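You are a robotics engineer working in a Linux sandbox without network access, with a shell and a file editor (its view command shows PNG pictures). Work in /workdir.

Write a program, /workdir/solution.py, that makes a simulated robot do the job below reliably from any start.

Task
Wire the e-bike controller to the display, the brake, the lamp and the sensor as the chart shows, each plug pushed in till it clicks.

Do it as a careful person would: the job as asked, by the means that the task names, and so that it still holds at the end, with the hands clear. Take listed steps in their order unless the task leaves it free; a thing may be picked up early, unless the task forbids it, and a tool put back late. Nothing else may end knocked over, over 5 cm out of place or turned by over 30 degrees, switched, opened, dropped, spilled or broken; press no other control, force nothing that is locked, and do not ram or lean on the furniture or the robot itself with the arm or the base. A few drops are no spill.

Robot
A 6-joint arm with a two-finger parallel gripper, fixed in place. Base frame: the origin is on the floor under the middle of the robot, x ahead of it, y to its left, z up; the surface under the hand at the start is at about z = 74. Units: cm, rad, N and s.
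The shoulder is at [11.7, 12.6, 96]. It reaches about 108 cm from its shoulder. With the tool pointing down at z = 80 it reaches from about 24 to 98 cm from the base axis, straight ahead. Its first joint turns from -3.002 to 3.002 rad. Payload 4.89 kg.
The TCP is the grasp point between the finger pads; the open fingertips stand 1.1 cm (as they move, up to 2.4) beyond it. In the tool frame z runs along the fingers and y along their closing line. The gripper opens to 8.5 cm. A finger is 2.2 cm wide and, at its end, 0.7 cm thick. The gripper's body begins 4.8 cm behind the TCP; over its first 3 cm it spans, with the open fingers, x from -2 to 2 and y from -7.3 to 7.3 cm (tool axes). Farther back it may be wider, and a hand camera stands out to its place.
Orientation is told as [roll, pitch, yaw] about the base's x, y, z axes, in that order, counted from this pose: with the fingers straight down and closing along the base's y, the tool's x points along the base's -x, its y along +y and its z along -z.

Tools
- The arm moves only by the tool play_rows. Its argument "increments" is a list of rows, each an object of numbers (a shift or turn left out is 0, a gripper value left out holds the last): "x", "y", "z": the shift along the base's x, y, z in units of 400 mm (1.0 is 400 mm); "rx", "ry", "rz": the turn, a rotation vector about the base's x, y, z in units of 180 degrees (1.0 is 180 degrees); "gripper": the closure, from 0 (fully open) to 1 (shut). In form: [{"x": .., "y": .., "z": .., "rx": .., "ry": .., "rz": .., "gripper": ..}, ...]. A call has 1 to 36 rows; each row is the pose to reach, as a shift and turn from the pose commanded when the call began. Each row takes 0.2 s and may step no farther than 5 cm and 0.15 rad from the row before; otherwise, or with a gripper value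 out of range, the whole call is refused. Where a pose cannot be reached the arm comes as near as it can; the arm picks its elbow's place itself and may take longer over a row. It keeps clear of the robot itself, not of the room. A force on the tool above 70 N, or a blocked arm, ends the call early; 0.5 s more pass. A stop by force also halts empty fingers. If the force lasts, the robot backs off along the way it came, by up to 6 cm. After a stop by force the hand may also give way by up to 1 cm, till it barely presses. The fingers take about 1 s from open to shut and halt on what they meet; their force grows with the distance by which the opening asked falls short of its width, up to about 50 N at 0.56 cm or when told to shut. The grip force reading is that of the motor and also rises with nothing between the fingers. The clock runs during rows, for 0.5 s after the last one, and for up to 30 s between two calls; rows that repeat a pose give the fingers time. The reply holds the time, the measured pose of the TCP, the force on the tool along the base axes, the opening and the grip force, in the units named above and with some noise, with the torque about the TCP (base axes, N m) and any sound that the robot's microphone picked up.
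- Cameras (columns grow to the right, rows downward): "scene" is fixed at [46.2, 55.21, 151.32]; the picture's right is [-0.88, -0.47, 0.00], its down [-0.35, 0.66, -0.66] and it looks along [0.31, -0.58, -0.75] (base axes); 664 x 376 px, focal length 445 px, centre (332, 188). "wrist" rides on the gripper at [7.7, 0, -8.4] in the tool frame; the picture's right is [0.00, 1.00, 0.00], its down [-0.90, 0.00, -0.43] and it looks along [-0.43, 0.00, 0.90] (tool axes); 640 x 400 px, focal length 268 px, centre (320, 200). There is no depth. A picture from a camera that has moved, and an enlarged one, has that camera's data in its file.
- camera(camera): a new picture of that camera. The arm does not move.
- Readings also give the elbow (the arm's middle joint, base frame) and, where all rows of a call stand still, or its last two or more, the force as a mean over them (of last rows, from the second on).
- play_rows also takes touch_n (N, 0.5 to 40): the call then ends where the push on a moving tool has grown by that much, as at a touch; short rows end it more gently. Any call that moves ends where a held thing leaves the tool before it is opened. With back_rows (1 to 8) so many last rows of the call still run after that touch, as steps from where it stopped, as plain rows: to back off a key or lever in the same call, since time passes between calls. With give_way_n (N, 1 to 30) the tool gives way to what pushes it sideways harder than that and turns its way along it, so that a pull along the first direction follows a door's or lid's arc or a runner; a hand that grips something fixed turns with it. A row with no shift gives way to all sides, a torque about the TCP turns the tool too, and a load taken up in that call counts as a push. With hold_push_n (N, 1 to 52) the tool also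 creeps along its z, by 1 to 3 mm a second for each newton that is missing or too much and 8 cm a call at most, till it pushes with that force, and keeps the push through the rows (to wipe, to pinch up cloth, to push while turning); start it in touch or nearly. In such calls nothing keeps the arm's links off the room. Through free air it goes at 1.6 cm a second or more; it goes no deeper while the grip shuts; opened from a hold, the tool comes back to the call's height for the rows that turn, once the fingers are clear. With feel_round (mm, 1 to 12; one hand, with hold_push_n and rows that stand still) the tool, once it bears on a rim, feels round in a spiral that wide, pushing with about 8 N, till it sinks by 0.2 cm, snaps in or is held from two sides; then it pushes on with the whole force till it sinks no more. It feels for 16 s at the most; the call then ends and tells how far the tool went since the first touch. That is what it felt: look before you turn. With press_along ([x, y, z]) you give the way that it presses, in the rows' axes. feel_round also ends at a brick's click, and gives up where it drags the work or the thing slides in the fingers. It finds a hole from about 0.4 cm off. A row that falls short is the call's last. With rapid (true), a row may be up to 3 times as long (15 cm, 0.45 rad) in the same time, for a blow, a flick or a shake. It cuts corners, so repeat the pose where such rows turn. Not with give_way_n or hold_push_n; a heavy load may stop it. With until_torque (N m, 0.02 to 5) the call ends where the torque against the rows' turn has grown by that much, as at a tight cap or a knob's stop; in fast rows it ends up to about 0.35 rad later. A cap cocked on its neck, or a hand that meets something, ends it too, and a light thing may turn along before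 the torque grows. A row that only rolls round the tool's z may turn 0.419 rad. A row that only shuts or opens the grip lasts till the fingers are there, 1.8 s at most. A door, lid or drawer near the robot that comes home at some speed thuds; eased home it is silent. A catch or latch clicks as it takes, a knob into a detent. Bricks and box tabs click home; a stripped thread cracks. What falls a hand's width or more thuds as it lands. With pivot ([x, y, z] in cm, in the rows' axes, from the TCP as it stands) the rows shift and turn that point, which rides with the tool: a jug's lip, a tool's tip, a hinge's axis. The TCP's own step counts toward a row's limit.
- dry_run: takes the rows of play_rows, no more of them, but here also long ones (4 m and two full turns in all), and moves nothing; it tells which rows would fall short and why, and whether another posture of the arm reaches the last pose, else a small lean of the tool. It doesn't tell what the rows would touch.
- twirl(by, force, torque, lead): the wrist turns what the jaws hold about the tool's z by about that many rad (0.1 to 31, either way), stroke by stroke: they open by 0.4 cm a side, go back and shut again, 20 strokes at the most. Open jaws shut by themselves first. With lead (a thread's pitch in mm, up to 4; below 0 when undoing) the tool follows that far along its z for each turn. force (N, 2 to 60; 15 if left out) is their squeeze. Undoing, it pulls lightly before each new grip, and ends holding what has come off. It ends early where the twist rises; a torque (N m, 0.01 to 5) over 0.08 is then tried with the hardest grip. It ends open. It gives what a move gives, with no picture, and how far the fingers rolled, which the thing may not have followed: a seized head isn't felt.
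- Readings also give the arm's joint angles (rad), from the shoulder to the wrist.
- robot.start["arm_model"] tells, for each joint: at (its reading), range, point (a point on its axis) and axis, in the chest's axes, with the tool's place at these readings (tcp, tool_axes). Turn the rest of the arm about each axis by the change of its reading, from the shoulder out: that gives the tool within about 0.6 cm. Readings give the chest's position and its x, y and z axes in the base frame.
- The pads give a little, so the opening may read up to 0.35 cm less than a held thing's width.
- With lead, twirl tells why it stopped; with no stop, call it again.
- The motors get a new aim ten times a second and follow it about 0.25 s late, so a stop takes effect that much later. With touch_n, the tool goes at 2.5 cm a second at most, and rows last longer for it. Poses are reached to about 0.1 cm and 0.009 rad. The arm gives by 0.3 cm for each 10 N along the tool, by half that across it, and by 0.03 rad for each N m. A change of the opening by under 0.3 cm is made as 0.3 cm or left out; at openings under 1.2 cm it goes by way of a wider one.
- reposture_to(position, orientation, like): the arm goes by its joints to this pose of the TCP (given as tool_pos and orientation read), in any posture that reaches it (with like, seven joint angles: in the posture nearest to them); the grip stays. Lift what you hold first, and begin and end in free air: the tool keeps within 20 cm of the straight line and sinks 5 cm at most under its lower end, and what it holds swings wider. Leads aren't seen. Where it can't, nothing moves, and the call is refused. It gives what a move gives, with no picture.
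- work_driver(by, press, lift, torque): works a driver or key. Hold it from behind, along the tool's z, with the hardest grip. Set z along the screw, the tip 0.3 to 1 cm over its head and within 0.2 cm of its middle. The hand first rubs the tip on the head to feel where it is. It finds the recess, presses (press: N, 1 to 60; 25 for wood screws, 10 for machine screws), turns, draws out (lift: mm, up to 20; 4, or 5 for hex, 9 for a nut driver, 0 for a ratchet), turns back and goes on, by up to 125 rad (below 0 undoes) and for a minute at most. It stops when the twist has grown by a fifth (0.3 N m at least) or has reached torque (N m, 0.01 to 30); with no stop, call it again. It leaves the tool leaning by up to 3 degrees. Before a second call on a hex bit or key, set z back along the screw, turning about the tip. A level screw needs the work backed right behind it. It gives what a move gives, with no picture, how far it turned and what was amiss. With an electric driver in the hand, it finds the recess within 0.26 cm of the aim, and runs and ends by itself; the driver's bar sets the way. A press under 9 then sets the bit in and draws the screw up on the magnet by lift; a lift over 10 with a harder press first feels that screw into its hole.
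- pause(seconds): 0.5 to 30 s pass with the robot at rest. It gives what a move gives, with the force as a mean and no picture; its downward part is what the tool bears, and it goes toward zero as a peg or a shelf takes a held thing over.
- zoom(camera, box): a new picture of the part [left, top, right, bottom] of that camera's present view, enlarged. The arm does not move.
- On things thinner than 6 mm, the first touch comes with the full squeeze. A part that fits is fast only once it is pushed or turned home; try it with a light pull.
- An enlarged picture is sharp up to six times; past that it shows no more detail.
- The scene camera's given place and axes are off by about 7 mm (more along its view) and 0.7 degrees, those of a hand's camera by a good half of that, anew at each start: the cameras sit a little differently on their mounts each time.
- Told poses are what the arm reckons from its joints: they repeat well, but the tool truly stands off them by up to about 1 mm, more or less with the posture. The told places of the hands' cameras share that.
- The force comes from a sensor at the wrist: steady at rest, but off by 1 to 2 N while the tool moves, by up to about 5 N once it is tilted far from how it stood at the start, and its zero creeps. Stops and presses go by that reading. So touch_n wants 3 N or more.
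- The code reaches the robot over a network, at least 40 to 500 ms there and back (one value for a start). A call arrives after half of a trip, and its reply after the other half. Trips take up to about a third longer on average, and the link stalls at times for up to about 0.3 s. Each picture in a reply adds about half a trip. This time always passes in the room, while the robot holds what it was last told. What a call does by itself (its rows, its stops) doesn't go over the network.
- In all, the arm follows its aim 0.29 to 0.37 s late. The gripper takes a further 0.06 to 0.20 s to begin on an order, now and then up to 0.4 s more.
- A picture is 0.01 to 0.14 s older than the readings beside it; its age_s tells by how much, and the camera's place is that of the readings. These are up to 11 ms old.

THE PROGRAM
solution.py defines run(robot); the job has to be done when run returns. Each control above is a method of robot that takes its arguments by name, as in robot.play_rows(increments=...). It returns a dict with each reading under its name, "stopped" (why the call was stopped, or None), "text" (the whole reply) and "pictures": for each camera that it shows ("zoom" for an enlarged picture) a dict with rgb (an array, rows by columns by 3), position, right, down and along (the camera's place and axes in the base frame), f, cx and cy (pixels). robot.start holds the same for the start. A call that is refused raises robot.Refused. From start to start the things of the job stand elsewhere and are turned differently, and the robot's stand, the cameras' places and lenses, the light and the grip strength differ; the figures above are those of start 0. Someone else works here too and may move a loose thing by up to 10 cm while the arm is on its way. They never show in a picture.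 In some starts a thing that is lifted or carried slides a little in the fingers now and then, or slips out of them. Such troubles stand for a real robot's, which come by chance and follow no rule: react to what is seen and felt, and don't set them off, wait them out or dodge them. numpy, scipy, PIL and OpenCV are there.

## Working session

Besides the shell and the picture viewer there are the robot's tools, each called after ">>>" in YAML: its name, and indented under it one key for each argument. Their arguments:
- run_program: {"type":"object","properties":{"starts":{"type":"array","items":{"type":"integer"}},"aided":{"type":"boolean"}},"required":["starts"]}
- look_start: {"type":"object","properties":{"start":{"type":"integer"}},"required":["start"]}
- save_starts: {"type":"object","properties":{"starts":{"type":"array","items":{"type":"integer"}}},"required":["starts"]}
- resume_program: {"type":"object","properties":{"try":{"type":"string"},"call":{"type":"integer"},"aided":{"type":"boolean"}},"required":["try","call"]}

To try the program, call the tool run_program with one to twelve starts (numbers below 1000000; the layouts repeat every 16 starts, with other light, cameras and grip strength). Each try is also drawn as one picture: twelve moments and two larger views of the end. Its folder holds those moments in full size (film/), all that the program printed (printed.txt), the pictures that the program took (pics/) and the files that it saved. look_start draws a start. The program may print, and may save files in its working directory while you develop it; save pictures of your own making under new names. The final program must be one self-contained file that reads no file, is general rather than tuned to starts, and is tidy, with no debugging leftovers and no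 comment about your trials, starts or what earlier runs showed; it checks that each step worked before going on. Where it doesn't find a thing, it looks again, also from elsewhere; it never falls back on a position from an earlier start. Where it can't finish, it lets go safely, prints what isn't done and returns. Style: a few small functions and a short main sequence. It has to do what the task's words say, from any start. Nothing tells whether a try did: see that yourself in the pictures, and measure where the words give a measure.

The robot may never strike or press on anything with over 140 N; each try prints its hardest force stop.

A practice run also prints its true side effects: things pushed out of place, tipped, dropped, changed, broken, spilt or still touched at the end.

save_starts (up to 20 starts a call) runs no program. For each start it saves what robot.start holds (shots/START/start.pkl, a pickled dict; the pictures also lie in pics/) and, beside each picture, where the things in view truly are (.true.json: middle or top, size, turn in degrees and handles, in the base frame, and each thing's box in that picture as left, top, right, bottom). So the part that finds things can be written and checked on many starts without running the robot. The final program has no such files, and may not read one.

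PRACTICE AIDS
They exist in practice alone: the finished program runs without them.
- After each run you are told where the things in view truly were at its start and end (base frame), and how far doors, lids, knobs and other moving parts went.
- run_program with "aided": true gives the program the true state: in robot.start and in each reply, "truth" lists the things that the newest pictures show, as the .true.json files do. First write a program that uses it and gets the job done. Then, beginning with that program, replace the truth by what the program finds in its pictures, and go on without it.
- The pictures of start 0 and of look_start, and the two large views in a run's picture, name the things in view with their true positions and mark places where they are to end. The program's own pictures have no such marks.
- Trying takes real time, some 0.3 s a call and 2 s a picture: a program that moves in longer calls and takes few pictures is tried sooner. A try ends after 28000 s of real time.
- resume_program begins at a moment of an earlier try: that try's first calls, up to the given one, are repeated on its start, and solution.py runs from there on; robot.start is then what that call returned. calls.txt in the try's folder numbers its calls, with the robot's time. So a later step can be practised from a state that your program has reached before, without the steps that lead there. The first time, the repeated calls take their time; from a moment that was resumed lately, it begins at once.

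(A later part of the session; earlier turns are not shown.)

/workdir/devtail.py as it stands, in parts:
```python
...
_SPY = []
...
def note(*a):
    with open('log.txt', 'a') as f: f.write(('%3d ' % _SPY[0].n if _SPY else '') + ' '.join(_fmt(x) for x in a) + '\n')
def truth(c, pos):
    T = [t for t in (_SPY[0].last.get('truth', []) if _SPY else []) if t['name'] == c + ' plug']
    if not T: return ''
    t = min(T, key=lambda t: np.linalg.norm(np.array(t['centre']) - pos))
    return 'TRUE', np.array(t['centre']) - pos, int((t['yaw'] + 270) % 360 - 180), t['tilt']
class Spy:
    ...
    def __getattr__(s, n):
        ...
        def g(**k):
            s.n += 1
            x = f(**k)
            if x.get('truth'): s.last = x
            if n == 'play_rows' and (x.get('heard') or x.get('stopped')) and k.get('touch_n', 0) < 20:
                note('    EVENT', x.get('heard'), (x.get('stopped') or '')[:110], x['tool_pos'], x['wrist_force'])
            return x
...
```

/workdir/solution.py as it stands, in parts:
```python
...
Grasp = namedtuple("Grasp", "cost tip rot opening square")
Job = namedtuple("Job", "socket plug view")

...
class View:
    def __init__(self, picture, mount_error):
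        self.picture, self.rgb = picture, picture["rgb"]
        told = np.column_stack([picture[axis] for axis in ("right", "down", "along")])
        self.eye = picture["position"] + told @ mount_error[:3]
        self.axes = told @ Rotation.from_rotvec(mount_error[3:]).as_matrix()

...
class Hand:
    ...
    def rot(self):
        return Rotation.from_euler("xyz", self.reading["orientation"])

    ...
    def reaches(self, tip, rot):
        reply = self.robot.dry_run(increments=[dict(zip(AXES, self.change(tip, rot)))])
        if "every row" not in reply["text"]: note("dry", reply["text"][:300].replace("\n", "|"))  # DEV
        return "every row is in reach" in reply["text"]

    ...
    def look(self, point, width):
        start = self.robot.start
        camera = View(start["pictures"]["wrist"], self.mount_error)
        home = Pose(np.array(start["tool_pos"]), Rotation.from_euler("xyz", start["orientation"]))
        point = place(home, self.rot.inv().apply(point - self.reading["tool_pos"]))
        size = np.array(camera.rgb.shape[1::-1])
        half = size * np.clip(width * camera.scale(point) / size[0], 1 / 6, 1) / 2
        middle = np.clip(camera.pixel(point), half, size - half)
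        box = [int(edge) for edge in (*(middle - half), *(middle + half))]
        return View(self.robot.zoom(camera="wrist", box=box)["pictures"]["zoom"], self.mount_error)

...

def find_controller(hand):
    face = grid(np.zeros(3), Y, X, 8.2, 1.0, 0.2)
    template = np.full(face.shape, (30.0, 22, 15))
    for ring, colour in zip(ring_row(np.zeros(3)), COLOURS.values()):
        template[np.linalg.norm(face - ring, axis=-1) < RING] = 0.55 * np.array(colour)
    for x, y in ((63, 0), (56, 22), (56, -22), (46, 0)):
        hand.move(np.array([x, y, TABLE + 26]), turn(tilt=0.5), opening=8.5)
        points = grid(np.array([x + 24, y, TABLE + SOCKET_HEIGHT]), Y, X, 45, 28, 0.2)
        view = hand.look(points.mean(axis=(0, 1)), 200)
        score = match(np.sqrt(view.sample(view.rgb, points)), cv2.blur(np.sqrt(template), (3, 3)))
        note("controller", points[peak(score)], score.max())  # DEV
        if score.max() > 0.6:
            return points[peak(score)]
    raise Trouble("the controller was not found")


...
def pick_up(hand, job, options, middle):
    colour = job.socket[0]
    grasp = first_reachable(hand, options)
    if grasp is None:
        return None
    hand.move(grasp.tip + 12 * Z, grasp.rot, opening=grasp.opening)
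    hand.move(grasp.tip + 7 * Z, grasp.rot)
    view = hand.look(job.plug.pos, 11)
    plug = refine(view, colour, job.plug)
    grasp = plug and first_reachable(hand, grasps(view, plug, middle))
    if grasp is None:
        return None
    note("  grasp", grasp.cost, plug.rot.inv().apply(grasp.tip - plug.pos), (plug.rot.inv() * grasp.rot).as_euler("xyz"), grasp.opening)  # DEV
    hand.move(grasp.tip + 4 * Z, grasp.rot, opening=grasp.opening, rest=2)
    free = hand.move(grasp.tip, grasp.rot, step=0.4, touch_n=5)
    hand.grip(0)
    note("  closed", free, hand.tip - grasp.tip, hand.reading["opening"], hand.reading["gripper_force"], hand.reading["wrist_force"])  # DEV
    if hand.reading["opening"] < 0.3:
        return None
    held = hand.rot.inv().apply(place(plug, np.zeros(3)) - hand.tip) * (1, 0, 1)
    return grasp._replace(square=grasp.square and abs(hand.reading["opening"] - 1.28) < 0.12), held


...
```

View /tmp/m.png

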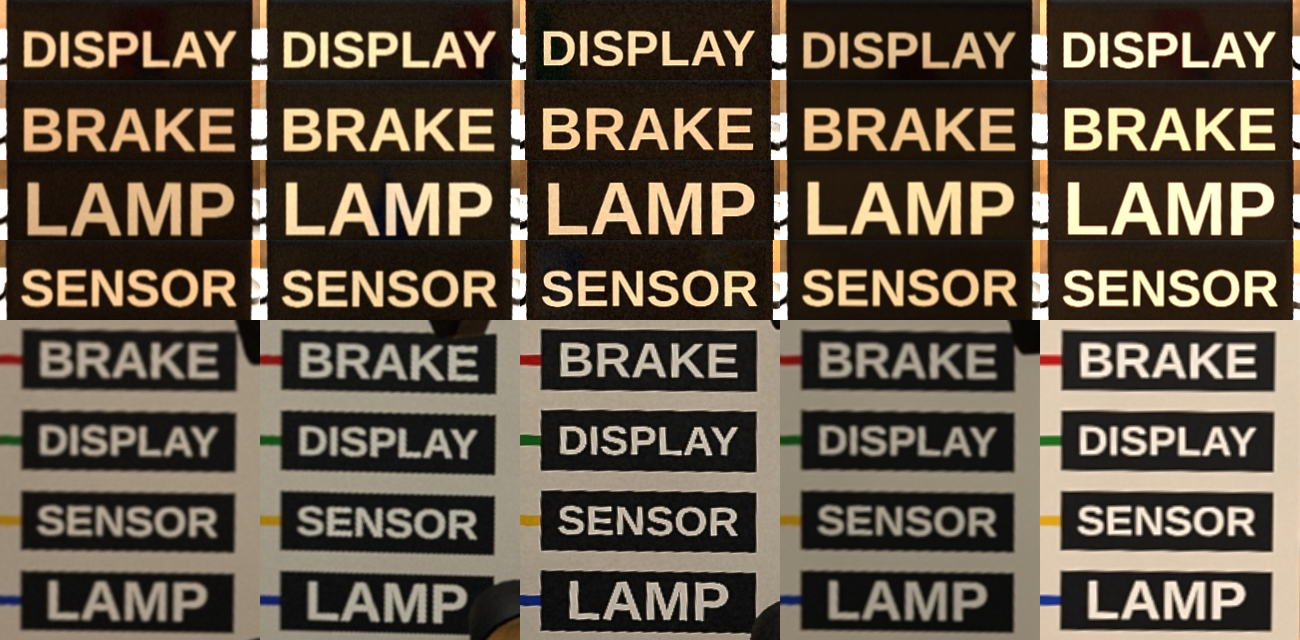

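```bash
cd /workdir && cp core.py core_v1.py && python3 - <<'EOF'
import re,glob
a=[];b=[];sh=[]
for f in glob.glob('runs/00[78]_start*/log.txt'):
    for l in open(f):
        if ' marks ' in l:
            e=[float(x) for x,s in re.findall(r'\((-?[\d.]+) (-?1)\)',l.split(' at ')[0]) if s=='-1']
            a.append((min(e,key=lambda v:abs(v+2.8)),f[5:16],l[:3])); b.append((min(e,key=lambda v:abs(v-1.72)),f[5:16],l[:3]))
        if 'seated?' in l: sh.append(l.split('(')[1].split()[0])
a.sort();b.sort();print(a[:4],a[-4:]);print(b[:4],b[-4:]);import collections;print(collections.Counter(sh))
EOF
cat > core.py <<'EOF'
"""Wire the e-bike controller to its four devices as the chart shows.

The hand camera finds the sockets, the chart and the plugs. The boxes stand in a row along y and face the robot.
Each plug is taken by its body and pushed along x into its socket until it clicks. Lengths are in cm.
"""
from collections import Counter, namedtuple
from dataclasses import dataclass
from functools import cached_property
from itertools import product

import cv2
import numpy as np
from scipy.optimize import least_squares, linear_sum_assignment
from scipy.spatial.transform import Rotation

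X, Y, Z = np.eye(3)
AXES = ("x", "y", "z", "rx", "ry", "rz")
COLOURS = {"red": (170, 20, 20), "green": (25, 110, 25), "yellow": (220, 160, 15), "blue": (20, 45, 140)}
TABLE = 74.0
SOCKET_HEIGHT, SOCKET_PITCH, RING_RADIUS, HOLE_RADIUS = 2.8, 4.5, 0.95, 0.36
PLUG_RADIUS, HALF_BODY, CORD_START = 0.65, 1.4, 2.4
BODY = np.array([(x, 0.67 * np.cos(a), 0.67 * np.sin(a))
                 for x in (0.08 - HALF_BODY, HALF_BODY) for a in np.arange(8) * np.pi / 4])
FINGERTIP = np.array([0, 0, -2.38])  # from the TCP, with the fingers down and nearly shut
TILT = 0.45  # the hand leans back by this much to keep its body off the boxes

Pose = namedtuple("Pose", "pos rot")  # of a plug: its middle, with x toward the pin
Grasp = namedtuple("Grasp", "cost tip rot opening back square")  # only a square grasp serves for plugging in
Job = namedtuple("Job", "socket plug view")  # plug is None where it stands in the socket already


@dataclass(eq=False)
class Socket:
    colour: str
    owner: str
    pos: np.ndarray = None
    clicked: bool = False
    tries: int = 0


class Trouble(Exception):
    """The job cannot go on."""


# Geometry and pictures

def turn(yaw=0.0, tilt=0.0, roll=0.0):
    return Rotation.from_euler("xyz", [roll, -tilt, yaw])


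def place(pose, points):
    return pose.pos + np.asarray(points) @ pose.rot.as_matrix().T


def grid(middle, across, down, half_width, half_height, step):
    """The points of a rectangle in space, laid out like the pixels of a picture."""
    u, v = (np.arange(-round(half / step), round(half / step) + 1) * step for half in (half_width, half_height))
    return middle + u[None, :, None] * across + v[:, None, None] * down


def match(image, template):
    """How well the template fits with its middle on each pixel."""
    rows, columns = (size // 2 for size in template.shape[:2])
    score = cv2.matchTemplate(image, template.astype(np.float32), cv2.TM_CCOEFF_NORMED)
    return np.pad(score, ((rows, rows), (columns, columns)))


def peak(score):
    return np.unravel_index(score.argmax(), score.shape)


def disc(diameter):
    return cv2.getStructuringElement(cv2.MORPH_ELLIPSE, (int(diameter) | 1,) * 2)


class View:
    """A picture of the hand camera, corrected for the shift and turn of the camera on its mount."""

    def __init__(self, picture, mount_error):
        self.picture, self.rgb = picture, picture["rgb"]
        told = np.column_stack([picture[axis] for axis in ("right", "down", "along")])
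        self.eye = picture["position"] + told @ mount_error[:3]
        self.axes = told @ Rotation.from_rotvec(mount_error[3:]).as_matrix()

    def pixel(self, points):
        local = (points - self.eye) @ self.axes
        return local[..., :2] / local[..., 2:] * self.picture["f"] + (self.picture["cx"], self.picture["cy"])

    def scale(self, point):
        return self.picture["f"] / ((point - self.eye) @ self.axes[:, 2])

    def sample(self, image, points):
        uv = (self.pixel(points) - 0.5).astype(np.float32)
        return cv2.remap(np.asarray(image, np.float32), uv[..., 0], uv[..., 1], cv2.INTER_LINEAR)

    def silhouette(self, points):
        mask = np.zeros(self.rgb.shape[:2], np.uint8)
        return cv2.fillConvexPoly(mask, cv2.convexHull(self.pixel(points).reshape(-1, 2).astype(np.int32)), 1)

    @cached_property
    def masks(self):
        r, g, b = cv2.split(cv2.GaussianBlur(self.rgb.astype(np.float32), (0, 0), 1.0))
        masks = {"red": r > 2.4 * g + 5, "green": g > 1.25 * np.maximum(r, b) + 3,
                 "yellow": (g > 3.0 * b + 10) & (g > 0.5 * r) & (g < r), "blue": b > 1.3 * np.maximum(r, g) + 3}
        return {colour: mask.astype(np.uint8) for colour, mask in masks.items()}


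class Hand:
    """The robot, steered by the point between its fingertips."""

    def __init__(self, robot):
        self.robot, self.reading = robot, robot.start
        self.mount_error, self.sounds = np.zeros(6), Counter()

    @property
    def rot(self):
        return Rotation.from_euler("xyz", self.reading["orientation"])

    @property
    def tip(self):
        return self.reading["tool_pos"] + self.rot.apply(FINGERTIP)

    @property
    def holding(self):
        return 0.2 < self.reading["opening"] < 2 and self.reading["gripper_force"] > 10

    def change(self, tip, rot):
        shift = tip - rot.apply(FINGERTIP) - self.reading["tool_pos"]
        return np.r_[shift / 40, (rot * self.rot.inv()).as_rotvec() / np.pi]

    def reaches(self, tip, rot):
        reply = self.robot.dry_run(increments=[dict(zip(AXES, self.change(tip, rot)))])
        if "every row" not in reply["text"]: note("dry", reply["text"][:120].replace("\n", "|"))  # DEV
        return "every row is in reach" in reply["text"]

    def move(self, tip, rot=None, opening=None, step=4.0, rest=1, **options):
        """Go straight to a pose; tell whether nothing stopped the way."""
        change = self.change(np.asarray(tip), self.rot if rot is None else rot)
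        count = min(int(max(40 * np.linalg.norm(change[:3]) / step, np.pi * np.linalg.norm(change[3:]) / 0.12)) + 1, 34)
        grip = {} if opening is None else {"gripper": 1 - opening / 8.5}
        rows = [dict(zip(AXES, min(row / count, 1) * change), **grip) for row in range(1, count + rest + 1)]
        self.reading = self.robot.play_rows(increments=rows, **options)
        self.sounds.update(sound for sound in ("snap", "pop") if sound in (self.reading.get("heard") or ""))
        return not self.reading["stopped"]

    def grip(self, opening):
        self.move(self.tip, opening=opening, rest=2)

    def look(self, point, width):
        """An enlarged view that spans `width` around a point."""
        start = self.robot.start
        camera = View(start["pictures"]["wrist"], self.mount_error)
        home = Pose(np.array(start["tool_pos"]), Rotation.from_euler("xyz", start["orientation"]))
        point = place(home, self.rot.inv().apply(point - self.reading["tool_pos"]))
        size = np.array(camera.rgb.shape[1::-1])
        half = size * np.clip(width * camera.scale(point) / size[0], 1 / 6, 1) / 2
        middle = np.clip(camera.pixel(point), half, size - half)
        box = [int(edge) for edge in (*(middle - half), *(middle + half))]
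        return View(self.robot.zoom(camera="wrist", box=box)["pictures"]["zoom"], self.mount_error)

    def look_from(self, point, rot, distance, width):
        self.move(point + distance * rot.apply(Z), rot)
        return self.look(point, width)


# Finding the sockets and reading the chart

def ring_row(middle):
    return middle + np.outer([1.5, 0.5, -0.5, -1.5], SOCKET_PITCH * Y)


def find_controller(hand):
    """Roughly the middle of the controller's row of coloured rings."""
    face = grid(np.zeros(3), Y, X, 8.2, 1.0, 0.2)
    template = np.full(face.shape, (30.0, 22, 15))
    for ring, colour in zip(ring_row(np.zeros(3)), COLOURS.values()):
        template[np.linalg.norm(face - ring, axis=-1) < RING_RADIUS] = 0.55 * np.array(colour)
    for x, y in ((63, 0), (56, 22), (56, -22), (46, 0)):
        hand.move([x, y, TABLE + 26], turn(tilt=0.5), opening=8.5)
        points = grid(np.array([x + 24, y, TABLE + SOCKET_HEIGHT]), Y, X, 45, 28, 0.2)
        view = hand.look(points.mean(axis=(0, 1)), 200)
        score = match(np.sqrt(view.sample(view.rgb, points)), cv2.blur(np.sqrt(template), (3, 3)))
        note("controller", points[peak(score)], score.max())  # DEV
        if score.max() > 0.6:
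            return points[peak(score)]
    raise Trouble("the controller was not found")


def find_ring(view, guess, across, upward, step):
    """The middle of a socket's ring near a guess on the boxes' face, or None."""
    margin = RING_RADIUS + 0.25
    points = grid(guess, Y, -Z, across + margin, upward + margin, step)
    patch = np.sqrt(view.sample(view.rgb, points))
    contrast = np.linalg.norm(patch - np.percentile(patch, 35, axis=(0, 1)), axis=-1).astype(np.float32)
    radius = np.linalg.norm(grid(np.zeros(3), Y, Z, margin, margin, step), axis=-1)
    score = match(contrast, np.clip(np.minimum(RING_RADIUS - radius, radius - HOLE_RADIUS) / 0.1 + 0.5, 0, 1))
    if across > 2: note("  ring", points[peak(score)] - guess, score.max())  # DEV
    return points[peak(score)] if score.max() > 0.65 else None


def calibrate(hand, middle):
    """Fit the camera's mount and the controller's exact middle to views of its rings from all round."""
    sightings = []
    for rot, distance in ((turn(0, 0.5), 18), (turn(0.6, 0.5), 10), (turn(0, 0.1), 10), (turn(-0.6, 0.5), 10),
                          (turn(0, 0.7, 0.4), 10), (turn(0, 0.7, -0.4), 10), (turn(0, TILT), 8)):
        view = hand.look_from(middle, rot, distance, 22)
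        rings = [find_ring(view, guess, 1.3, 1.0, 0.02) for guess in ring_row(middle)]
        sightings += [(view.picture, index, view.pixel(ring)) for index, ring in enumerate(rings) if ring is not None]
    if len(sightings) < 14:
        raise Trouble("the controller's sockets could not be measured")

    def misfit(unknown):
        return np.concatenate([(View(picture, unknown[:6]).pixel(ring_row(unknown[6:])[index]) - pixel)
                               / picture["f"] * 1000 for picture, index, pixel in sightings])

    fit = least_squares(misfit, np.r_[np.zeros(6), middle], loss="soft_l1", x_scale="jac")
    hand.mount_error = fit.x[:6]
    note("CAL", len(sightings), fit.x[:3], fit.x[3:6] * 1000, fit.x[6:], np.abs(fit.fun).mean(), np.abs(fit.fun).max())  # DEV
    return fit.x[6:]


def word(patch):
    """The light letters on a dark plate, cut out and brought to one size."""
    grey = patch.mean(axis=-1)
    rows, columns = grey.shape
    level = np.percentile(grey[rows // 3:-rows // 3, columns // 4:-columns // 4], (10, 90)).mean()
    _, labels, stats, _ = cv2.connectedComponentsWithStats((grey > level).astype(np.uint8))
    surround = np.r_[0, labels[0], labels[-1], labels[:, 0], labels[:, -1]]
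    letters = ~np.isin(labels, surround) & (stats[labels, cv2.CC_STAT_HEIGHT] > rows / 4)
    left, top, width, height = cv2.boundingRect(letters.astype(np.uint8))
    cut = letters[top:top + height + 1, left:left + width + 1].astype(np.float32)
    cut = cv2.blur(cv2.resize(cut, (80, 20), interpolation=cv2.INTER_AREA), (3, 3))
    return (cut - cut.mean()).ravel() / (np.linalg.norm(cut - cut.mean()) + 1e-6)


def find_devices(hand, middle):
    """Search the row on both sides of the controller for four sockets; give their places and labels."""
    places, labels = [], []
    for (tilt, distance), offset in product(((TILT, 12), (0.75, 15)), (30, 18, -18, -30, -42, 42)):
        guess = middle + offset * Y
        view = hand.look_from(guess, turn(0, tilt), distance, 20)
        ring = find_ring(view, guess, 6.5, 0.4, 0.04)
        if ring is not None and all(abs(ring[1] - other[1]) > 4 for other in places):
            places.append(np.r_[ring[:2], middle[2]])
            labels.append(word(view.sample(view.rgb, grid(ring + 2.35 * Z, -Y, -Z, 3.55, 1.2, 0.03))))
        if len(places) == len(COLOURS):
            return np.array(places), np.array(labels)
    raise Trouble("not all four devices were found")


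def chart_words(view):
    """The word that each coloured line of the chart leads to."""
    light = view.rgb.min(axis=-1)
    paper = cv2.blur(((light > 0.6 * view.rgb.max(axis=-1)) & (light > 60)).astype(np.float32), (1, 15)) > 0.35
    ends = []
    for mask in view.masks.values():
        _, labels = cv2.connectedComponents(mask)
        line = np.argwhere(labels == np.bincount(labels[paper & (mask > 0)], minlength=1).argmax())[:, ::-1]
        ends += [line[abs(line[:, 0] - edge) < 3].mean(axis=0) for edge in (line[:, 0].max(), line[:, 0].min())]
    tops = 80 * np.argsort(np.argsort([-row for _, row in ends[::2]]))
    warp, _ = cv2.findHomography(np.array(ends), np.array([(x, top + 40.0) for top in tops for x in (-280, 20)]))
    plates = cv2.warpPerspective(view.rgb, np.eye(3) if warp is None else warp, (260, 320))
    return np.array([word(plates[top:top + 80]) for top in tops])


def read_chart(hand, middle, labels):
    """For each colour, the index of the device whose label the chart names."""
    for aside, back, tilt in ((0, 12, 1.0), (-10, 10, 0.9), (10, 10, 0.9), (0, 22, 1.05)):
        hand.move(middle + [-back, aside, 22], turn(-0.025 * aside, tilt))
        likeness = chart_words(hand.look(middle + [24, 0, 10], 58 + back)) @ labels.T
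        colours, devices = linear_sum_assignment(likeness, maximize=True)
        note("chart", devices, likeness[colours, devices])  # DEV
        if (likeness[colours, devices] > 0.5).sum() >= len(COLOURS) - 1:
            return devices
    raise Trouble("the chart could not be read")


def find_sockets(hand, sockets):
    """Give each socket its place; return the controller's middle."""
    middle = calibrate(hand, find_controller(hand))
    places, labels = find_devices(hand, middle)
    for socket, pos in zip(sockets, [*ring_row(middle), *places[read_chart(hand, middle, labels)]]):
        socket.pos = pos
    return middle


# Finding the plugs

def spot_plugs(view, lead, points):
    """The plugs of a lead, likeliest first: a thick body with a dark boot and the cord behind it."""
    mask = view.masks[lead[0].colour].copy()
    mask[view.silhouette(grid(lead[0].pos, Y, Z, 1.1, 1.1, 1.1)) > 0] = 0
    plan = view.sample(mask, points) * (points[..., 0] < lead[0].pos[0] + 3)
    dark = (view.sample(view.rgb, points).max(axis=-1) < 50) * (1 - plan)
    kernel = grid(np.zeros(3), Y, X, 3.6, 3.6, points[1, 0, 0] - points[0, 0, 0])

    def likeness(yaw):
        along, across, _ = np.moveaxis(kernel @ turn(yaw).as_matrix(), -1, 0)

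        def share(image, back, front, inner, outer):
            zone = (back < along) & (along < front) & (inner <= abs(across)) & (abs(across) < outer)
            return cv2.filter2D(image, -1, zone / zone.sum())

        body = share(plan, -1.2, 1.2, 0, 0.55)
        return (body > 0.65) * (body - share(plan, -1.3, 1.3, 0.9, 1.3) + 0.5 * share(dark, -2.3, -1.7, 0, 0.3)
                                + 0.5 * share(plan, -3.5, -2.7, 0, 0.3) - 0.5 * share(plan, 2.0, 3.0, 0, 0.5))

    yaws = np.radians(np.arange(-180, 180, 7.5))
    scores, plugs = np.array([likeness(yaw) for yaw in yaws]), []
    while scores.max() > 0.95:
        index, row, column = peak(scores)
        plugs.append(Pose(points[row, column], turn(yaws[index])))
        note("  spot", lead[0].colour, plugs[-1].pos, np.degrees(yaws[index]), scores.max(), truth(lead[0].colour, plugs[-1].pos))  # DEV
        scores[:, np.linalg.norm(points - plugs[-1].pos, axis=-1) < 1.8] = 0
    return plugs


def refine(view, colour, plug):
    """Fit the body's outline to a close view; None if no plug lies there."""
    mask, scale = view.masks[colour], view.scale(plug.pos)
    _, labels = cv2.connectedComponents(cv2.morphologyEx(mask, cv2.MORPH_OPEN, disc(0.65 * scale)))
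    touched = labels[view.silhouette(place(plug, 0.7 * BODY)) > 0]
    blob = cv2.dilate(np.isin(labels, touched[touched > 0]).astype(np.uint8), disc(0.4 * scale)) & mask
    if not blob.any():
        return None
    tail, nose = view.pixel(place(plug, [-X, X]))
    angles = np.arctan2(*(nose - tail)[::-1]) + np.radians(np.arange(-110, 111, 5))  # the boot hides the rear edge
    directions = np.array([np.cos(angles), np.sin(angles)])
    seen = ((cv2.findNonZero(blob)[:, 0] + 0.5) @ directions).max(axis=0)

    def moved(change):
        return Pose(plug.pos + [*change[:2], 0], plug.rot * turn(change[2]))

    def misfit(change):
        return ((view.pixel(place(moved(change), BODY)) @ directions).max(axis=0) - seen) / scale

    fit = least_squares(misfit, np.zeros(3), loss="soft_l1", f_scale=0.03)
    note("  refine", moved(fit.x).pos, np.degrees(moved(fit.x).rot.as_euler("xyz")[2]), np.abs(fit.fun).mean(), truth(colour, plug.pos))  # DEV
    return moved(fit.x) if np.abs(fit.fun).mean() < 0.2 else None


def is_filled(view, socket):
    """Whether a plug stands in the socket. One that lies just below looks alike, so every other try doubts it."""
    body = view.sample(view.masks[socket.colour], grid(socket.pos + [-1.9, 0, 0.3], Y, X, 0.3, 0.6, 0.1))
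    if body.mean() > 0.1 or socket.clicked: note("  filled?", socket.colour, socket.owner, body.mean(), socket.clicked)  # DEV
    return body.mean() > 0.6 and (socket.clicked or socket.tries % 2 == 0)


def lead_jobs(view, lead, points):
    """Pair the loose plugs of a lead with its empty sockets, and name the filled ones that have yet to click."""
    filled = [socket for socket in lead if is_filled(view, socket)]
    for socket in lead:
        socket.clicked &= socket in filled
    jobs = [Job(socket, None, view) for socket in filled if not socket.clicked]
    empty = sorted(set(lead) - set(filled), key=lambda socket: socket.pos[1])
    plugs = [plug for plug in (spot_plugs(view, lead, points) if empty else []) if all(
        np.linalg.norm(view.pixel(plug.pos) - view.pixel(socket.pos - HALF_BODY * X)) > 1.5 * view.scale(plug.pos)
        for socket in filled)]
    plugs = sorted(plugs[:len(empty)], key=lambda plug: plug.pos[1])
    if len(plugs) == 1:
        empty.sort(key=lambda socket: abs(socket.pos[1] - plugs[0].pos[1]))
    return jobs + [Job(socket, plug, view) for socket, plug in zip(empty, plugs)]


def survey(hand, middle, sockets, attempt):
    """Look down on each side of the controller that has work left, or on both to confirm; list the jobs."""
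    forward, outward, height, width = ((0, 0, 23, 56), (5, 9, 26, 90), (3, -9, 30, 90))[attempt % 3]
    leads, jobs = list(zip(sockets[:len(COLOURS)], sockets[len(COLOURS):])), []
    confirming = all(socket.clicked for socket in sockets)
    for side in (1, -1) if hand.tip[1] > middle[1] else (-1, 1):
        here = [lead for lead in leads if (lead[1].pos[1] - middle[1]) * side > 0]
        if confirming or not all(socket.clicked for lead in here for socket in lead):
            centre = middle + [-13, 16 * side, PLUG_RADIUS - SOCKET_HEIGHT]
            hand.move(centre + [forward, outward * side, height], turn(), opening=8.5)
            view = hand.look(centre, width)
            jobs += [job for lead in here for job in lead_jobs(view, lead, grid(centre, Y, X, 38, 18, 0.15))]
    return jobs


# Taking and carrying a plug

def follow_lead(view, colour, plug):
    """Poses on the plug and on the cord behind it, by their distance back from the plug's middle."""
    poses = {back: Pose(place(plug, -back * X), plug.rot) for back in (0, -0.5, 0.5, 1.0, 1.6)}
    pose = Pose(place(plug, [-CORD_START, 0, -0.35]), plug.rot)
    cord = cv2.GaussianBlur(view.masks[colour].astype(np.float32), (0, 0), 0.12 * view.scale(plug.pos))
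    for step in range(1, 9):
        bends = [Pose(pose.pos, pose.rot * turn(bend)) for bend in np.linspace(-0.7, 0.7, 21)]
        shares = view.sample(cord, np.array([place(bend, np.outer([0.6, 1, 1.4], -X)) for bend in bends])).mean(axis=1)
        if shares.max() < 0.3:
            break
        bend = bends[shares.argmax()]
        pose = poses[CORD_START + step] = Pose(place(bend, -X), bend.rot)
    return poses


def hits_boxes(tip, rot, opening, middle):
    finger = opening / 2 + 0.8
    sections = [(-1.1, 1.1, finger, 0), (-1.1, 1.1, finger + 0.6, 1.5), (-2, 2, finger + 1.6, 4.5), (-2, 2, 6.6, 7),
                (-10.5, -5, 2.5, 8)]  # x from, x to, half width and height of the fingers, the body and the camera
    corners = place(Pose(tip, rot), [(x, side * y, z) for *xs, y, z in sections for x in xs for side in (-1, 1)])
    return (corners[:, 0] - middle[0] > np.where(corners[:, 2] < middle[2] + 4.5, -0.25, 1.0)).any()


def grasps(view, colour, plug, middle):
    """The ways to take a plug or its cord clear of the boxes, best first: square, and with no lead under a finger."""
    floor, options = middle[2] - SOCKET_HEIGHT, []
    own = cv2.dilate(view.silhouette(place(plug, BODY)), disc(0.4 * view.scale(plug.pos)))
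    clutter = (np.max(list(view.masks.values()), axis=0) & (1 - own)).astype(np.float32)
    for (back, pose), skew, (tilt, flip) in product(follow_lead(view, colour, plug).items(),
                                                    (0, -0.25, 0.25, -0.5, 0.5), ((TILT, 0), (0, 0), (0, np.pi))):
        level, opening = pose.rot * turn(skew + flip), 2.3 + 3.4 * abs(skew)
        tip = np.r_[pose.pos[:2], floor + (0.13 if back < CORD_START else 0.05) + 1.1 * np.sin(tilt)]
        if hits_boxes(tip, level * turn(0, tilt), opening, middle):
            continue
        finger = grid([-0.2, 0.8 + opening / 4, floor + 0.4 - tip[2]], Y, X, 0.15 + opening / 4, 1.4, 0.1)
        overlap = sum(view.sample(clutter, place(Pose(tip, level), finger * (1, side, 1))).sum() for side in (-1, 1))
        square = back == 0 and tilt == TILT
        cost = (0.01 * overlap + 0.4 * (not square) + 0.5 * (back > CORD_START) + 0.2 * abs(back) + 0.5 * abs(skew)
                + 0.1 * flip + 0.1 * (tilt == 0))
        options.append(Grasp(cost, tip, level * turn(0, tilt), opening, back, square))
    return sorted(options, key=lambda grasp: grasp.cost)


def best_grasp(hand, view, colour, plug, middle):
    return next((g for g in grasps(view, colour, plug, middle)[:25] if hand.reaches(g.tip, g.rot)), None)


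def pick_up(hand, job, middle):
    """Take the job's plug, after a close look. Gives the grasp and the plug's middle in the hand, or None."""
    colour, plug = job.socket.colour, job.plug
    grasp = best_grasp(hand, job.view, colour, plug, middle)
    if grasp is None:
        return None
    hand.move(grasp.tip + 12 * Z, grasp.rot, opening=grasp.opening)
    if grasp.back < CORD_START:
        hand.move(grasp.tip + 7 * Z, grasp.rot)
        view = hand.look(plug.pos, 11)
        plug = refine(view, colour, plug)
        grasp = plug and best_grasp(hand, view, colour, plug, middle)
        if grasp is None:
            return None
    note("  grasp", grasp.cost, grasp.back, grasp.tip, (plug.rot.inv() * grasp.rot).as_euler("xyz"), grasp.opening)  # DEV
    hand.move(grasp.tip + 4 * Z, grasp.rot, opening=grasp.opening, rest=2)
    hand.move(grasp.tip, grasp.rot, step=0.4, touch_n=5)
    hand.grip(0)
    note("  closed", hand.tip - grasp.tip, hand.reading["opening"], hand.reading["gripper_force"], hand.reading["wrist_force"])  # DEV
    if not hand.holding:
        return None
    square = grasp.square and abs(hand.reading["opening"] - 2 * PLUG_RADIUS) < 0.14
    return grasp._replace(square=square), hand.rot.inv().apply(plug.pos - hand.tip) * (1, 0, 1)


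def carry(hand, tip, rot, middle):
    """Lift what is held just over the other plugs, take it across and lower it; tell whether it came along."""
    height = middle[2] + 2.8
    hand.move([min(hand.tip[0], middle[0] - 4), hand.tip[1], height], step=2)
    if hand.holding:
        hand.move([*tip[:2], height], rot, step=2.5)
    if hand.holding:
        hand.move(tip, rot, step=1, touch_n=8)
    return hand.holding


def lay_down(hand, job, grasp, middle):
    """Put the plug on a free patch before its socket, pointing at the boxes."""
    points = grid(job.socket.pos + [-10.5, 0, PLUG_RADIUS - SOCKET_HEIGHT], Y, X, 12, 9, 0.25)
    others = np.max([mask for colour, mask in job.view.masks.items() if colour != job.socket.colour], axis=0)
    ahead, aside, _ = np.moveaxis(points - job.socket.pos, -1, 0)
    cost = 30 * cv2.blur(job.view.sample(others, points), (19, 31)) + 0.05 * abs(aside) + 0.02 * abs(ahead + 9)
    cost += 0.5 * (np.linalg.norm(points - job.plug.pos, axis=-1) < 2)
    cost[(abs(ahead + 10.5) > 4) | (abs(aside) > 8)] = np.inf
    x, y, _ = points[peak(-cost)]
    yaw = np.pi * round(((job.plug.rot.inv() * grasp.rot).as_euler("xyz")[2]) / np.pi) * (grasp.back < CORD_START)
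    rot = turn(yaw - grasp.rot.as_euler("xyz")[2]) * grasp.rot
    note("  LAY", x, y, yaw)  # DEV
    carry(hand, [max(x - grasp.back, middle[0] - 17), y, grasp.tip[2] + 0.05], rot, middle)


def let_go(hand):
    """Open a little, draw the fingers straight back and rise over the boxes."""
    if hand.reading["opening"] < 2.2:
        hand.grip(2.5)
    hand.move(hand.tip + 3 * hand.rot.apply(Z), step=1.5)
    hand.move([*hand.tip[:2], max(hand.tip[2], TABLE + 16)])


# Plugging in

def has_slid(hand, colour, held):
    """Whether the cord's start or the body's nose shows elsewhere along the plug's line than in a true grasp."""
    plug = Pose(hand.tip + hand.rot.apply(held), hand.rot * turn(0, -TILT))
    view = hand.look(plug.pos, 7)
    strip = grid(0.5 * Z, Y, X, 0.15, 4.5, 0.02)
    coloured = view.sample(view.masks[colour], place(plug, strip)).mean(axis=1) > 0.5
    edges = strip[1:, 0, 0][coloured[:-1] & ~coloured[1:]]
    note("  marks", colour, [min(edges, key=lambda e: abs(e - m), default=9) - m for m in (-2.8, 1.75)], truth(colour, plug.pos), hand.reading["opening"])  # DEV
    return not all((abs(edges - mark) < 0.3).any() for mark in (-2.8, 1.75))


def press(hand, end, limit):
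    """Push toward `end` in short steps, steering against the arm's sag, up to a click or a force; then ease off."""
    snaps, unloaded, strain = hand.sounds["snap"], hand.reading["wrist_force"][0], np.zeros(3)
    for _ in range(16):
        aim = np.r_[hand.tip[0] + 0.3, end[1:]]
        hand.move(aim, turn(0, TILT))
        strain += aim - hand.tip
        if hand.sounds["snap"] > snaps or unloaded - hand.reading["wrist_force"][0] > limit or hand.tip[0] > end[0]:
            break
    note("  press", limit, hand.sounds["snap"] > snaps, hand.tip - end, unloaded - hand.reading["wrist_force"][0], strain, truth_near(hand.tip))  # DEV
    hand.move(hand.tip - 0.85 * strain)
    note("    eased", hand.reading["wrist_force"])  # DEV
    return hand.sounds["snap"] > snaps


def push_home(hand, socket):
    """Push a plug that stands in its socket by the back of its body, where the fingers cannot slip."""
    home = socket.pos + [-2 * HALF_BODY - 0.9, 0, -0.75]
    if not hand.move(home - 1.25 * X, turn(0, TILT), step=0.5, touch_n=6):
        return False
    hand.grip(0.8)
    return press(hand, home + 0.5 * X, 52) or abs(hand.tip[0] - home[0]) < 0.2


def plug_in(hand, socket, held, middle):
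    """Take the held plug to its socket and push it in; where it will not click, end holding it clear of the box."""
    rot = turn(0, TILT)
    seat = socket.pos + [-HALF_BODY, 0, 0.05] - rot.apply(held)
    if not carry(hand, seat - 4.8 * X, rot, middle) or (has_slid(hand, socket.colour, held) and socket.tries % 3):
        return False
    for miss in (0 * Z, 0.2 * Z, -0.2 * Z, 0.25 * Y, -0.25 * Y):
        hand.move(seat + miss - 1.4 * X, rot, step=1)
        if press(hand, seat + miss + 0.4 * X, 0.5 * hand.reading["gripper_force"]):
            return True
        if not hand.holding:
            return False
        if hand.tip[0] > seat[0] - 0.75:  # the pin is in, but the socket is too stiff for the pads' friction
            hand.grip(2.2)
            if push_home(hand, socket):
                return True
            hand.grip(2.2)
            hand.move(seat - 0.5 * X, rot, step=0.5, touch_n=6)
            hand.grip(0)
            break
    hand.move(seat - 3 * X, rot, step=0.5)
    return False


# The job

def is_blocked(job, jobs):
    """Whether another loose plug lies where this one's cord would come to lie."""
    offsets = [job.socket.pos - other.plug.pos for other in jobs if other is not job and other.plug]
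    return any(ahead < 12 and abs(aside) < 2.6 for ahead, aside, _ in offsets)


def burden(job, jobs, middle):
    """Low for what is best done next: plugs that lie free, and those that a moving cord could shove to the boxes."""
    if job.plug is None:
        return 0
    cost = min((grasp.cost for grasp in grasps(job.view, job.socket.colour, job.plug, middle)), default=9)
    return cost + is_blocked(job, jobs) + 0.3 * min(middle[0] - job.plug.pos[0], 6) + 0.3 * job.socket.tries


def work_on(hand, job, blocked, middle):
    """Plug one plug in, or else leave it lying better; tell whether it clicked."""
    if job.plug is None:
        hand.move(job.socket.pos + [-5, 0, 12], turn(0, TILT), opening=2.2)
        return push_home(hand, job.socket)
    taken = pick_up(hand, job, middle)
    if taken:
        grasp, held = taken
        if grasp.square and not blocked and plug_in(hand, job.socket, held, middle):
            return True
        if hand.holding:
            lay_down(hand, job, grasp, middle)
    return False


def wire(hand, middle, sockets):
    """Look, do the easiest job and look again, until every plug has clicked and is seen in its socket."""
    misses = 0
    for _ in range(60):
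        if hand.sounds.pop("pop", 0):  # some plug came loose, so each is pushed home again
            for socket in sockets:
                socket.clicked, socket.tries = False, 0
        jobs = survey(hand, middle, sockets, misses)
        if all(socket.clicked for socket in sockets):
            return
        misses = 0 if jobs else misses + 1
        if misses > 5:
            raise Trouble("a plug was not found")
        if jobs:
            note("JOBS", [(j.socket.colour, j.socket.owner[0], burden(j, jobs, middle), is_blocked(j, jobs)) for j in jobs])  # DEV
            job = min(jobs, key=lambda job: burden(job, jobs, middle))
            job.socket.tries += 1
            note("DO", job.socket.colour, job.socket.owner, job.socket.tries, job.plug and job.plug.pos - job.socket.pos, hand.reading["clock"])  # DEV
            job.socket.clicked = work_on(hand, job, is_blocked(job, jobs) and job.socket.tries == 1, middle)
            let_go(hand)
    raise Trouble("a plug would not go in")


def run(robot):
    robot = Spy(robot)  # DEV
    hand = Hand(robot)
    sockets = [Socket(colour, owner) for owner in ("controller", "device") for colour in COLOURS]
    try:
        wire(hand, find_sockets(hand, sockets), sockets)
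        print("All eight plugs have clicked and stand in their sockets.")
    except (Trouble, robot.Refused) as trouble:
        if hand.holding:
            hand.move([*hand.tip[:2], TABLE + 1], step=0.5, touch_n=5)
        let_go(hand)
        print(f"Stopped: {trouble}. Not plugged in:",
              ", ".join(f"{socket.colour} lead at its {socket.owner}" for socket in sockets if not socket.clicked))
EOF
cat >> devtail.py <<'EOF'
def truth_near(pos):
    T = [t for t in _SPY[0].last.get('truth', []) if t['name'].endswith(' plug')]
    if not T: return ''
    t = min(T, key=lambda t: np.linalg.norm(np.array(t['centre']) - pos))
    return 'TRUE', np.array(t['centre']), int((t['yaw'] + 270) % 360 - 180), t['tilt']
EOF
cat > build.sh <<'EOF'
#!/bin/sh
# build.sh dev | final
if [ "$1" = final ]; then grep -v '# DEV$' core.py > solution.py; else cat core.py devtail.py > solution.py; fi
python3 -m py_compile solution.py && wc -l solution.py
EOF
chmod +x build.sh && ./build.sh dev
```

```text
[(-3.06, '008_start15', '736'), (-3.04, '008_start15', '732'), (-3.04, '008_start7/', '170'), (-3.04, '008_start7/', '190')] [(-2.62, '008_start5/', '188'), (-2.62, '008_start5/', '192'), (-2.36, '008_start10', '208'), (-2.24, '008_start10', '212')]
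[(1.54, '008_start12', '186'), (1.6, '008_start5/', '172'), (1.6, '008_start7/', '148'), (1.62, '008_start12', '182')] [(1.88, '008_start15', '108'), (1.9, '008_start15', '152'), (1.92, '008_start15', '700'), (1.98, '008_start15', '704')]
Counter({'1.00': 341, '0.00': 303})
649 solution.py
```

>>> run_program:
  starts: [12,2,15]
  aided: true

```text
start 12: the program ran to its end; ended at 493 s after 274 calls; force stops 0; side effects: none; picture: runs/021_start12/film.png
truly, at the start (base frame, cm): green lead middle [73.3, 1.3, 74.3]; green plug middle [86.6, -11.4, 74.6], turned -75.0 degrees; green plug middle [78.8, 18.9, 74.6], turned -75.0 degrees; red lead middle [78.3, 10.9, 74.3]; red plug middle [80.8, -1.1, 74.6], turned -112.0 degrees; red plug middle [88.4, 17.8, 74.6], turned -112.0 degrees; blue lead middle [80.0, -29.4, 74.3]; blue plug middle [91.0, -24.8, 74.6], turned -126.0 degrees; blue plug middle [80.3, -41.6, 74.7], turned -123.0 degrees; yellow lead middle [79.7, -35.8, 74.4]; yellow plug middle [88.0, -19.6, 74.6], turned -86.0 degrees; yellow plug middle [90.7, -50.8, 74.6], turned -87.0 degrees
truly, at the end (base frame, cm): green lead middle [79.7, 3.8, 75.1]; green plug middle [89.9, -10.8, 76.8], turned -90.0 degrees; green plug middle [90.0, 18.5, 76.8], turned -90.0 degrees; red lead middle [81.7, -0.2, 75.5]; red plug middle [90.0, -6.3, 76.8], turned -89.0 degrees; red plug middle [89.9, 6.0, 76.8], turned -91.0 degrees; blue lead middle [81.7, -25.6, 75.5]; blue plug middle [89.9, -19.7, 76.8], turned -91.0 degrees; blue plug middle [90.0, -32.0, 76.8], turned -90.0 degrees; yellow lead middle [80.0, -30.3, 75.1]; yellow plug middle [89.9, -15.3, 76.8], turned -91.0 degrees; yellow plug middle [90.0, -44.5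, 76.8], turned -90.0 degrees
All eight plugs have clicked and stand in their sockets.

start 2: the program ran to its end; ended at 375 s after 246 calls; force stops 0; side effects: none; picture: runs/021_start2/film.png
truly, at the start (base frame, cm): green lead middle [61.1, 12.1, 74.3]; green plug middle [73.2, -1.8, 74.6], turned -81.0 degrees; green plug middle [68.2, 29.1, 74.6], turned -81.0 degrees; red lead middle [69.8, 16.9, 74.3]; red plug middle [77.5, 7.4, 74.6], turned -85.0 degrees; red plug middle [75.7, 27.6, 74.6], turned -85.0 degrees; blue lead middle [68.1, -16.1, 74.3]; blue plug middle [79.1, -10.7, 74.6], turned -120.0 degrees; blue plug middle [68.9, -28.3, 74.6], turned -120.0 degrees; yellow lead middle [59.0, -21.5, 74.2]; yellow plug middle [69.4, -6.2, 74.6], turned -92.0 degrees; yellow plug middle [68.2, -37.4, 74.6], turned -92.0 degrees
truly, at the end (base frame, cm): green lead middle [69.6, 13.8, 75.1]; green plug middle [79.9, -0.8, 76.8], turned -90.0 degrees; green plug middle [80.0, 28.5, 76.8], turned -91.0 degrees; red lead middle [71.6, 9.8, 75.5]; red plug middle [79.9, 3.7, 76.8], turned -89.0 degrees; red plug middle [79.9, 16.0, 76.8], turned -90.0 degrees; blue lead middle [71.6, -15.7, 75.6]; blue plug middle [80.0, -9.8, 76.8], turned -90.0 degrees; blue plug middle [79.9, -22.0, 76.8], turned -91.0 degrees; yellow lead middle [69.7, -19.8, 75.0]; yellow plug middle [80.0, -5.3, 76.8], turned -90.0 degrees; yellow plug middle [79.9, -34.5, 76.8], turned -90.0 degrees
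All eight plugs have clicked and stand in their sockets.

start 15: the program ran to its end; ended at 395 s after 254 calls; force stops 0; side effects: none; picture: runs/021_start15/film.png
truly, at the start (base frame, cm): green lead middle [61.7, 25.8, 74.3]; green plug middle [72.2, 10.7, 74.6], turned -87.0 degrees; green plug middle [70.7, 41.9, 74.6], turned -87.0 degrees; red lead middle [65.7, 30.3, 74.3]; red plug middle [69.3, 18.6, 74.6], turned -107.0 degrees; red plug middle [75.2, 38.0, 74.6], turned -107.0 degrees; blue lead middle [61.0, -8.6, 74.3]; blue plug middle [68.0, 1.4, 74.7], turned -91.0 degrees; blue plug middle [67.6, -18.9, 74.6], turned -91.0 degrees; yellow lead middle [69.2, -13.1, 74.3]; yellow plug middle [79.1, -0.3, 74.6], turned -105.0 degrees; yellow plug middle [70.8, -30.4, 74.6], turned -105.0 degrees
truly, at the end (base frame, cm): green lead middle [69.7, 23.8, 75.2]; green plug middle [80.0, 9.2, 76.8], turned -90.0 degrees; green plug middle [80.0, 38.5, 76.9], turned -91.0 degrees; red lead middle [71.7, 19.8, 75.4]; red plug middle [80.0, 13.7, 76.8], turned -89.0 degrees; red plug middle [79.9, 26.0, 76.8], turned -90.0 degrees; blue lead middle [71.7, -5.9, 75.4]; blue plug middle [80.0, 0.2, 76.8], turned -90.0 degrees; blue plug middle [80.0, -12.1, 76.8], turned -89.0 degrees; yellow lead middle [73.8, -9.1, 75.1]; yellow plug middle [80.0, 4.7, 76.8], turned -90.0 degrees; yellow plug middle [80.0, -24.5, 76.8], turned -90.0 degrees
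All eight plugs have clicked and stand in their sockets.
```

```bash
cd /workdir && grep -vE "spot|filled|JOBS|refine|closed" runs/021_start12/log.txt | cut -c1-170 | head -90
```

```text
  2 controller [92.60 -13.40 76.80] 0.82
 16 CAL 24 [0.30 -0.15 -0.22] [4.23 -2.61 -1.00] [91.50 -12.92 76.80] 0.41 1.39
 18   ring [0.00 1.52 -0.04] 0.91
 20   ring [0.00 1.00 0.00] 0.95
 22   ring [0.00 -1.04 0.04] 0.94
 24   ring [0.00 -1.52 0.04] 0.94
 26 chart [1.00 0.00 3.00 2.00] [0.93 0.96 0.95 0.97]
 30 DO yellow device 1 [-0.55 -6.23 -2.15] 49.20
 35   grasp 0.60 1.00 [89.78 -50.72 74.61] [0.00 -0.45 -0.00] 2.30
 38   LAY 82.50 -45.19 0.00
 48 DO yellow controller 1 [-2.95 -4.00 -2.15] 87.70
 53   grasp 0.00 0 [88.36 -19.20 74.61] [0.00 -0.45 0.00] 2.30
 60   marks yellow (-0.16 -0.09) (TRUE [-0.07 -0.17 -0.03] 0 90) 1.28
 67     EVENT snap  (88.87 -15.13 78.90) (-18.60 2.40 -0.30)
 67   press 24.85 True [-0.60 0.05 -0.03] 17.20 [0.58 -0.09 0.18] (TRUE [89.90 -15.30 76.80] 0 90)
 68     eased (-4.60 1.30 0.80)
 75 DO red device 1 [-2.95 11.70 -2.15] 136.90
 80   grasp 0.00 0 [88.35 17.88 74.61] [-0.00 -0.45 0.00] 2.30
 87   marks red (-0.04 0.03) (TRUE [0.03 -0.15 -0.02] 0 90) 1.28
 93     EVENT snap  (88.86 6.10 78.89) (-10.80 0.00 -1.80)
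 93   press 24.80 True [-0.61 0.02 -0.03] 9.70 [0.31 -0.10 0.13] (TRUE [89.90 6.00 76.80] 0 90)
 94     eased (-4.80 -0.30 -0.80)
101 DO blue controller 1 [-0.25 -5.20 -2.15] 185.10
103   grasp 1.70 3.40 [88.70 -22.65 74.53] [-0.00 -0.45 0.04] 3.15
106   LAY 83.50 -19.67 0.00
116 DO green device 1 [-12.55 0.38 -2.15] 221.30
121   grasp 0.00 0 [78.65 18.95 74.61] [0.00 -0.45 -0.00] 2.30
128   marks green (0.06 0.15) (TRUE [0.15 -0.10 -0.03] 0 90) 1.28
135     EVENT snap  (88.78 18.59 78.95) (-18.10 0.80 0.60)
135   press 24.95 True [-0.63 0.00 -0.04] 16.80 [0.60 -0.18 0.02] (TRUE [90.00 18.50 76.80] 0 90)
136     eased (-3.80 0.40 -1.20)
143 DO yellow device 2 [-8.50 -0.83 -2.15] 270.10
148   grasp 0.00 0 [82.77 -45.31 74.61] [0.00 -0.45 0.00] 2.30
155   marks yellow (-0.18 -0.15) (TRUE [-0.01 -0.11 -0.07] 0 90) 1.28
162     EVENT snap  (89.00 -44.38 78.92) (-16.20 4.30 -1.90)
162   press 24.80 True [-0.45 0.06 -0.05] 15.20 [0.44 -0.15 0.13] (TRUE [90.00 -44.50 76.80] 0 90)
163     eased (-2.90 -0.80 -2.90)
170 DO blue controller 2 [-6.10 -0.70 -2.15] 316.80
175   grasp 0.00 0 [85.09 -20.31 74.61] [0.00 -0.45 0.00] 2.30
182   marks blue (0.06 0.17) (TRUE [0.08 -0.11 0.03] -1 90) 1.28
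188     EVENT snap  (88.80 -19.63 78.95) (-13.00 1.50 -0.10)
188   press 25.00 True [-0.67 0.04 -0.07] 11.30 [0.38 -0.15 0.17] (TRUE [89.90 -19.70 76.80] -1 90)
189     eased (-2.40 -0.60 -0.60)
196 DO red controller 1 [-7.15 -4.70 -2.15] 361.90
201   grasp 0.66 0 [84.19 -10.86 74.61] [0.00 -0.45 -0.00] 2.30
208   marks red (0.06 0.11) (TRUE [0.13 -0.06 -0.03] 2 90) 1.28
215     EVENT snap  (88.88 -6.18 79.17) (-20.90 -3.10 -1.30)
215   press 24.85 True [-0.59 -0.00 -0.04] 19.30 [0.63 0.18 0.17] (TRUE [90.00 -6.30 76.80] 0 90)
216     eased (-5.00 -0.40 -2.10)
223 DO green controller 1 [-4.60 -1.10 -2.15] 409.60
228   grasp 0.00 0 [86.73 -11.78 74.61] [0.00 -0.45 0.00] 2.30
235   marks green (-0.06 0.07) (TRUE [0.06 -0.11 0.01] 0 90) 1.28
241     EVENT snap  (88.87 -10.66 78.94) (-12.80 -0.20 -1.50)
241   press 24.85 True [-0.65 0.01 -0.04] 12.00 [0.38 -0.08 0.16] (TRUE [89.90 -10.80 76.80] 0 90)
242     eased (-3.60 -2.70 -0.30)
247 DO blue device 1 [-10.75 -9.41 -2.15] 448.40
252   grasp 0.89 0 [80.52 -41.25 74.61] [0.00 -0.45 -0.00] 2.30
254     EVENT None stopped in row 11: the force on the tool changed by as much as was asked; the commanded pose now lies on the r (79.58 -40.77 77.06) (-1.20 -0.80 1.20)
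259   marks blue (0.06 -0.17) (TRUE [0.00 -0.18 0.05] -4 88) 1.31
266     EVENT snap  (89.01 -31.94 79.20) (-15.30 6.80 0.80)
266   press 24.75 True [-0.44 0.03 -0.07] 13.90 [0.45 -0.29 0.12] (TRUE [90.00 -32.00 76.80] 0 89)
267     eased (-1.20 0.60 -2.10)
```

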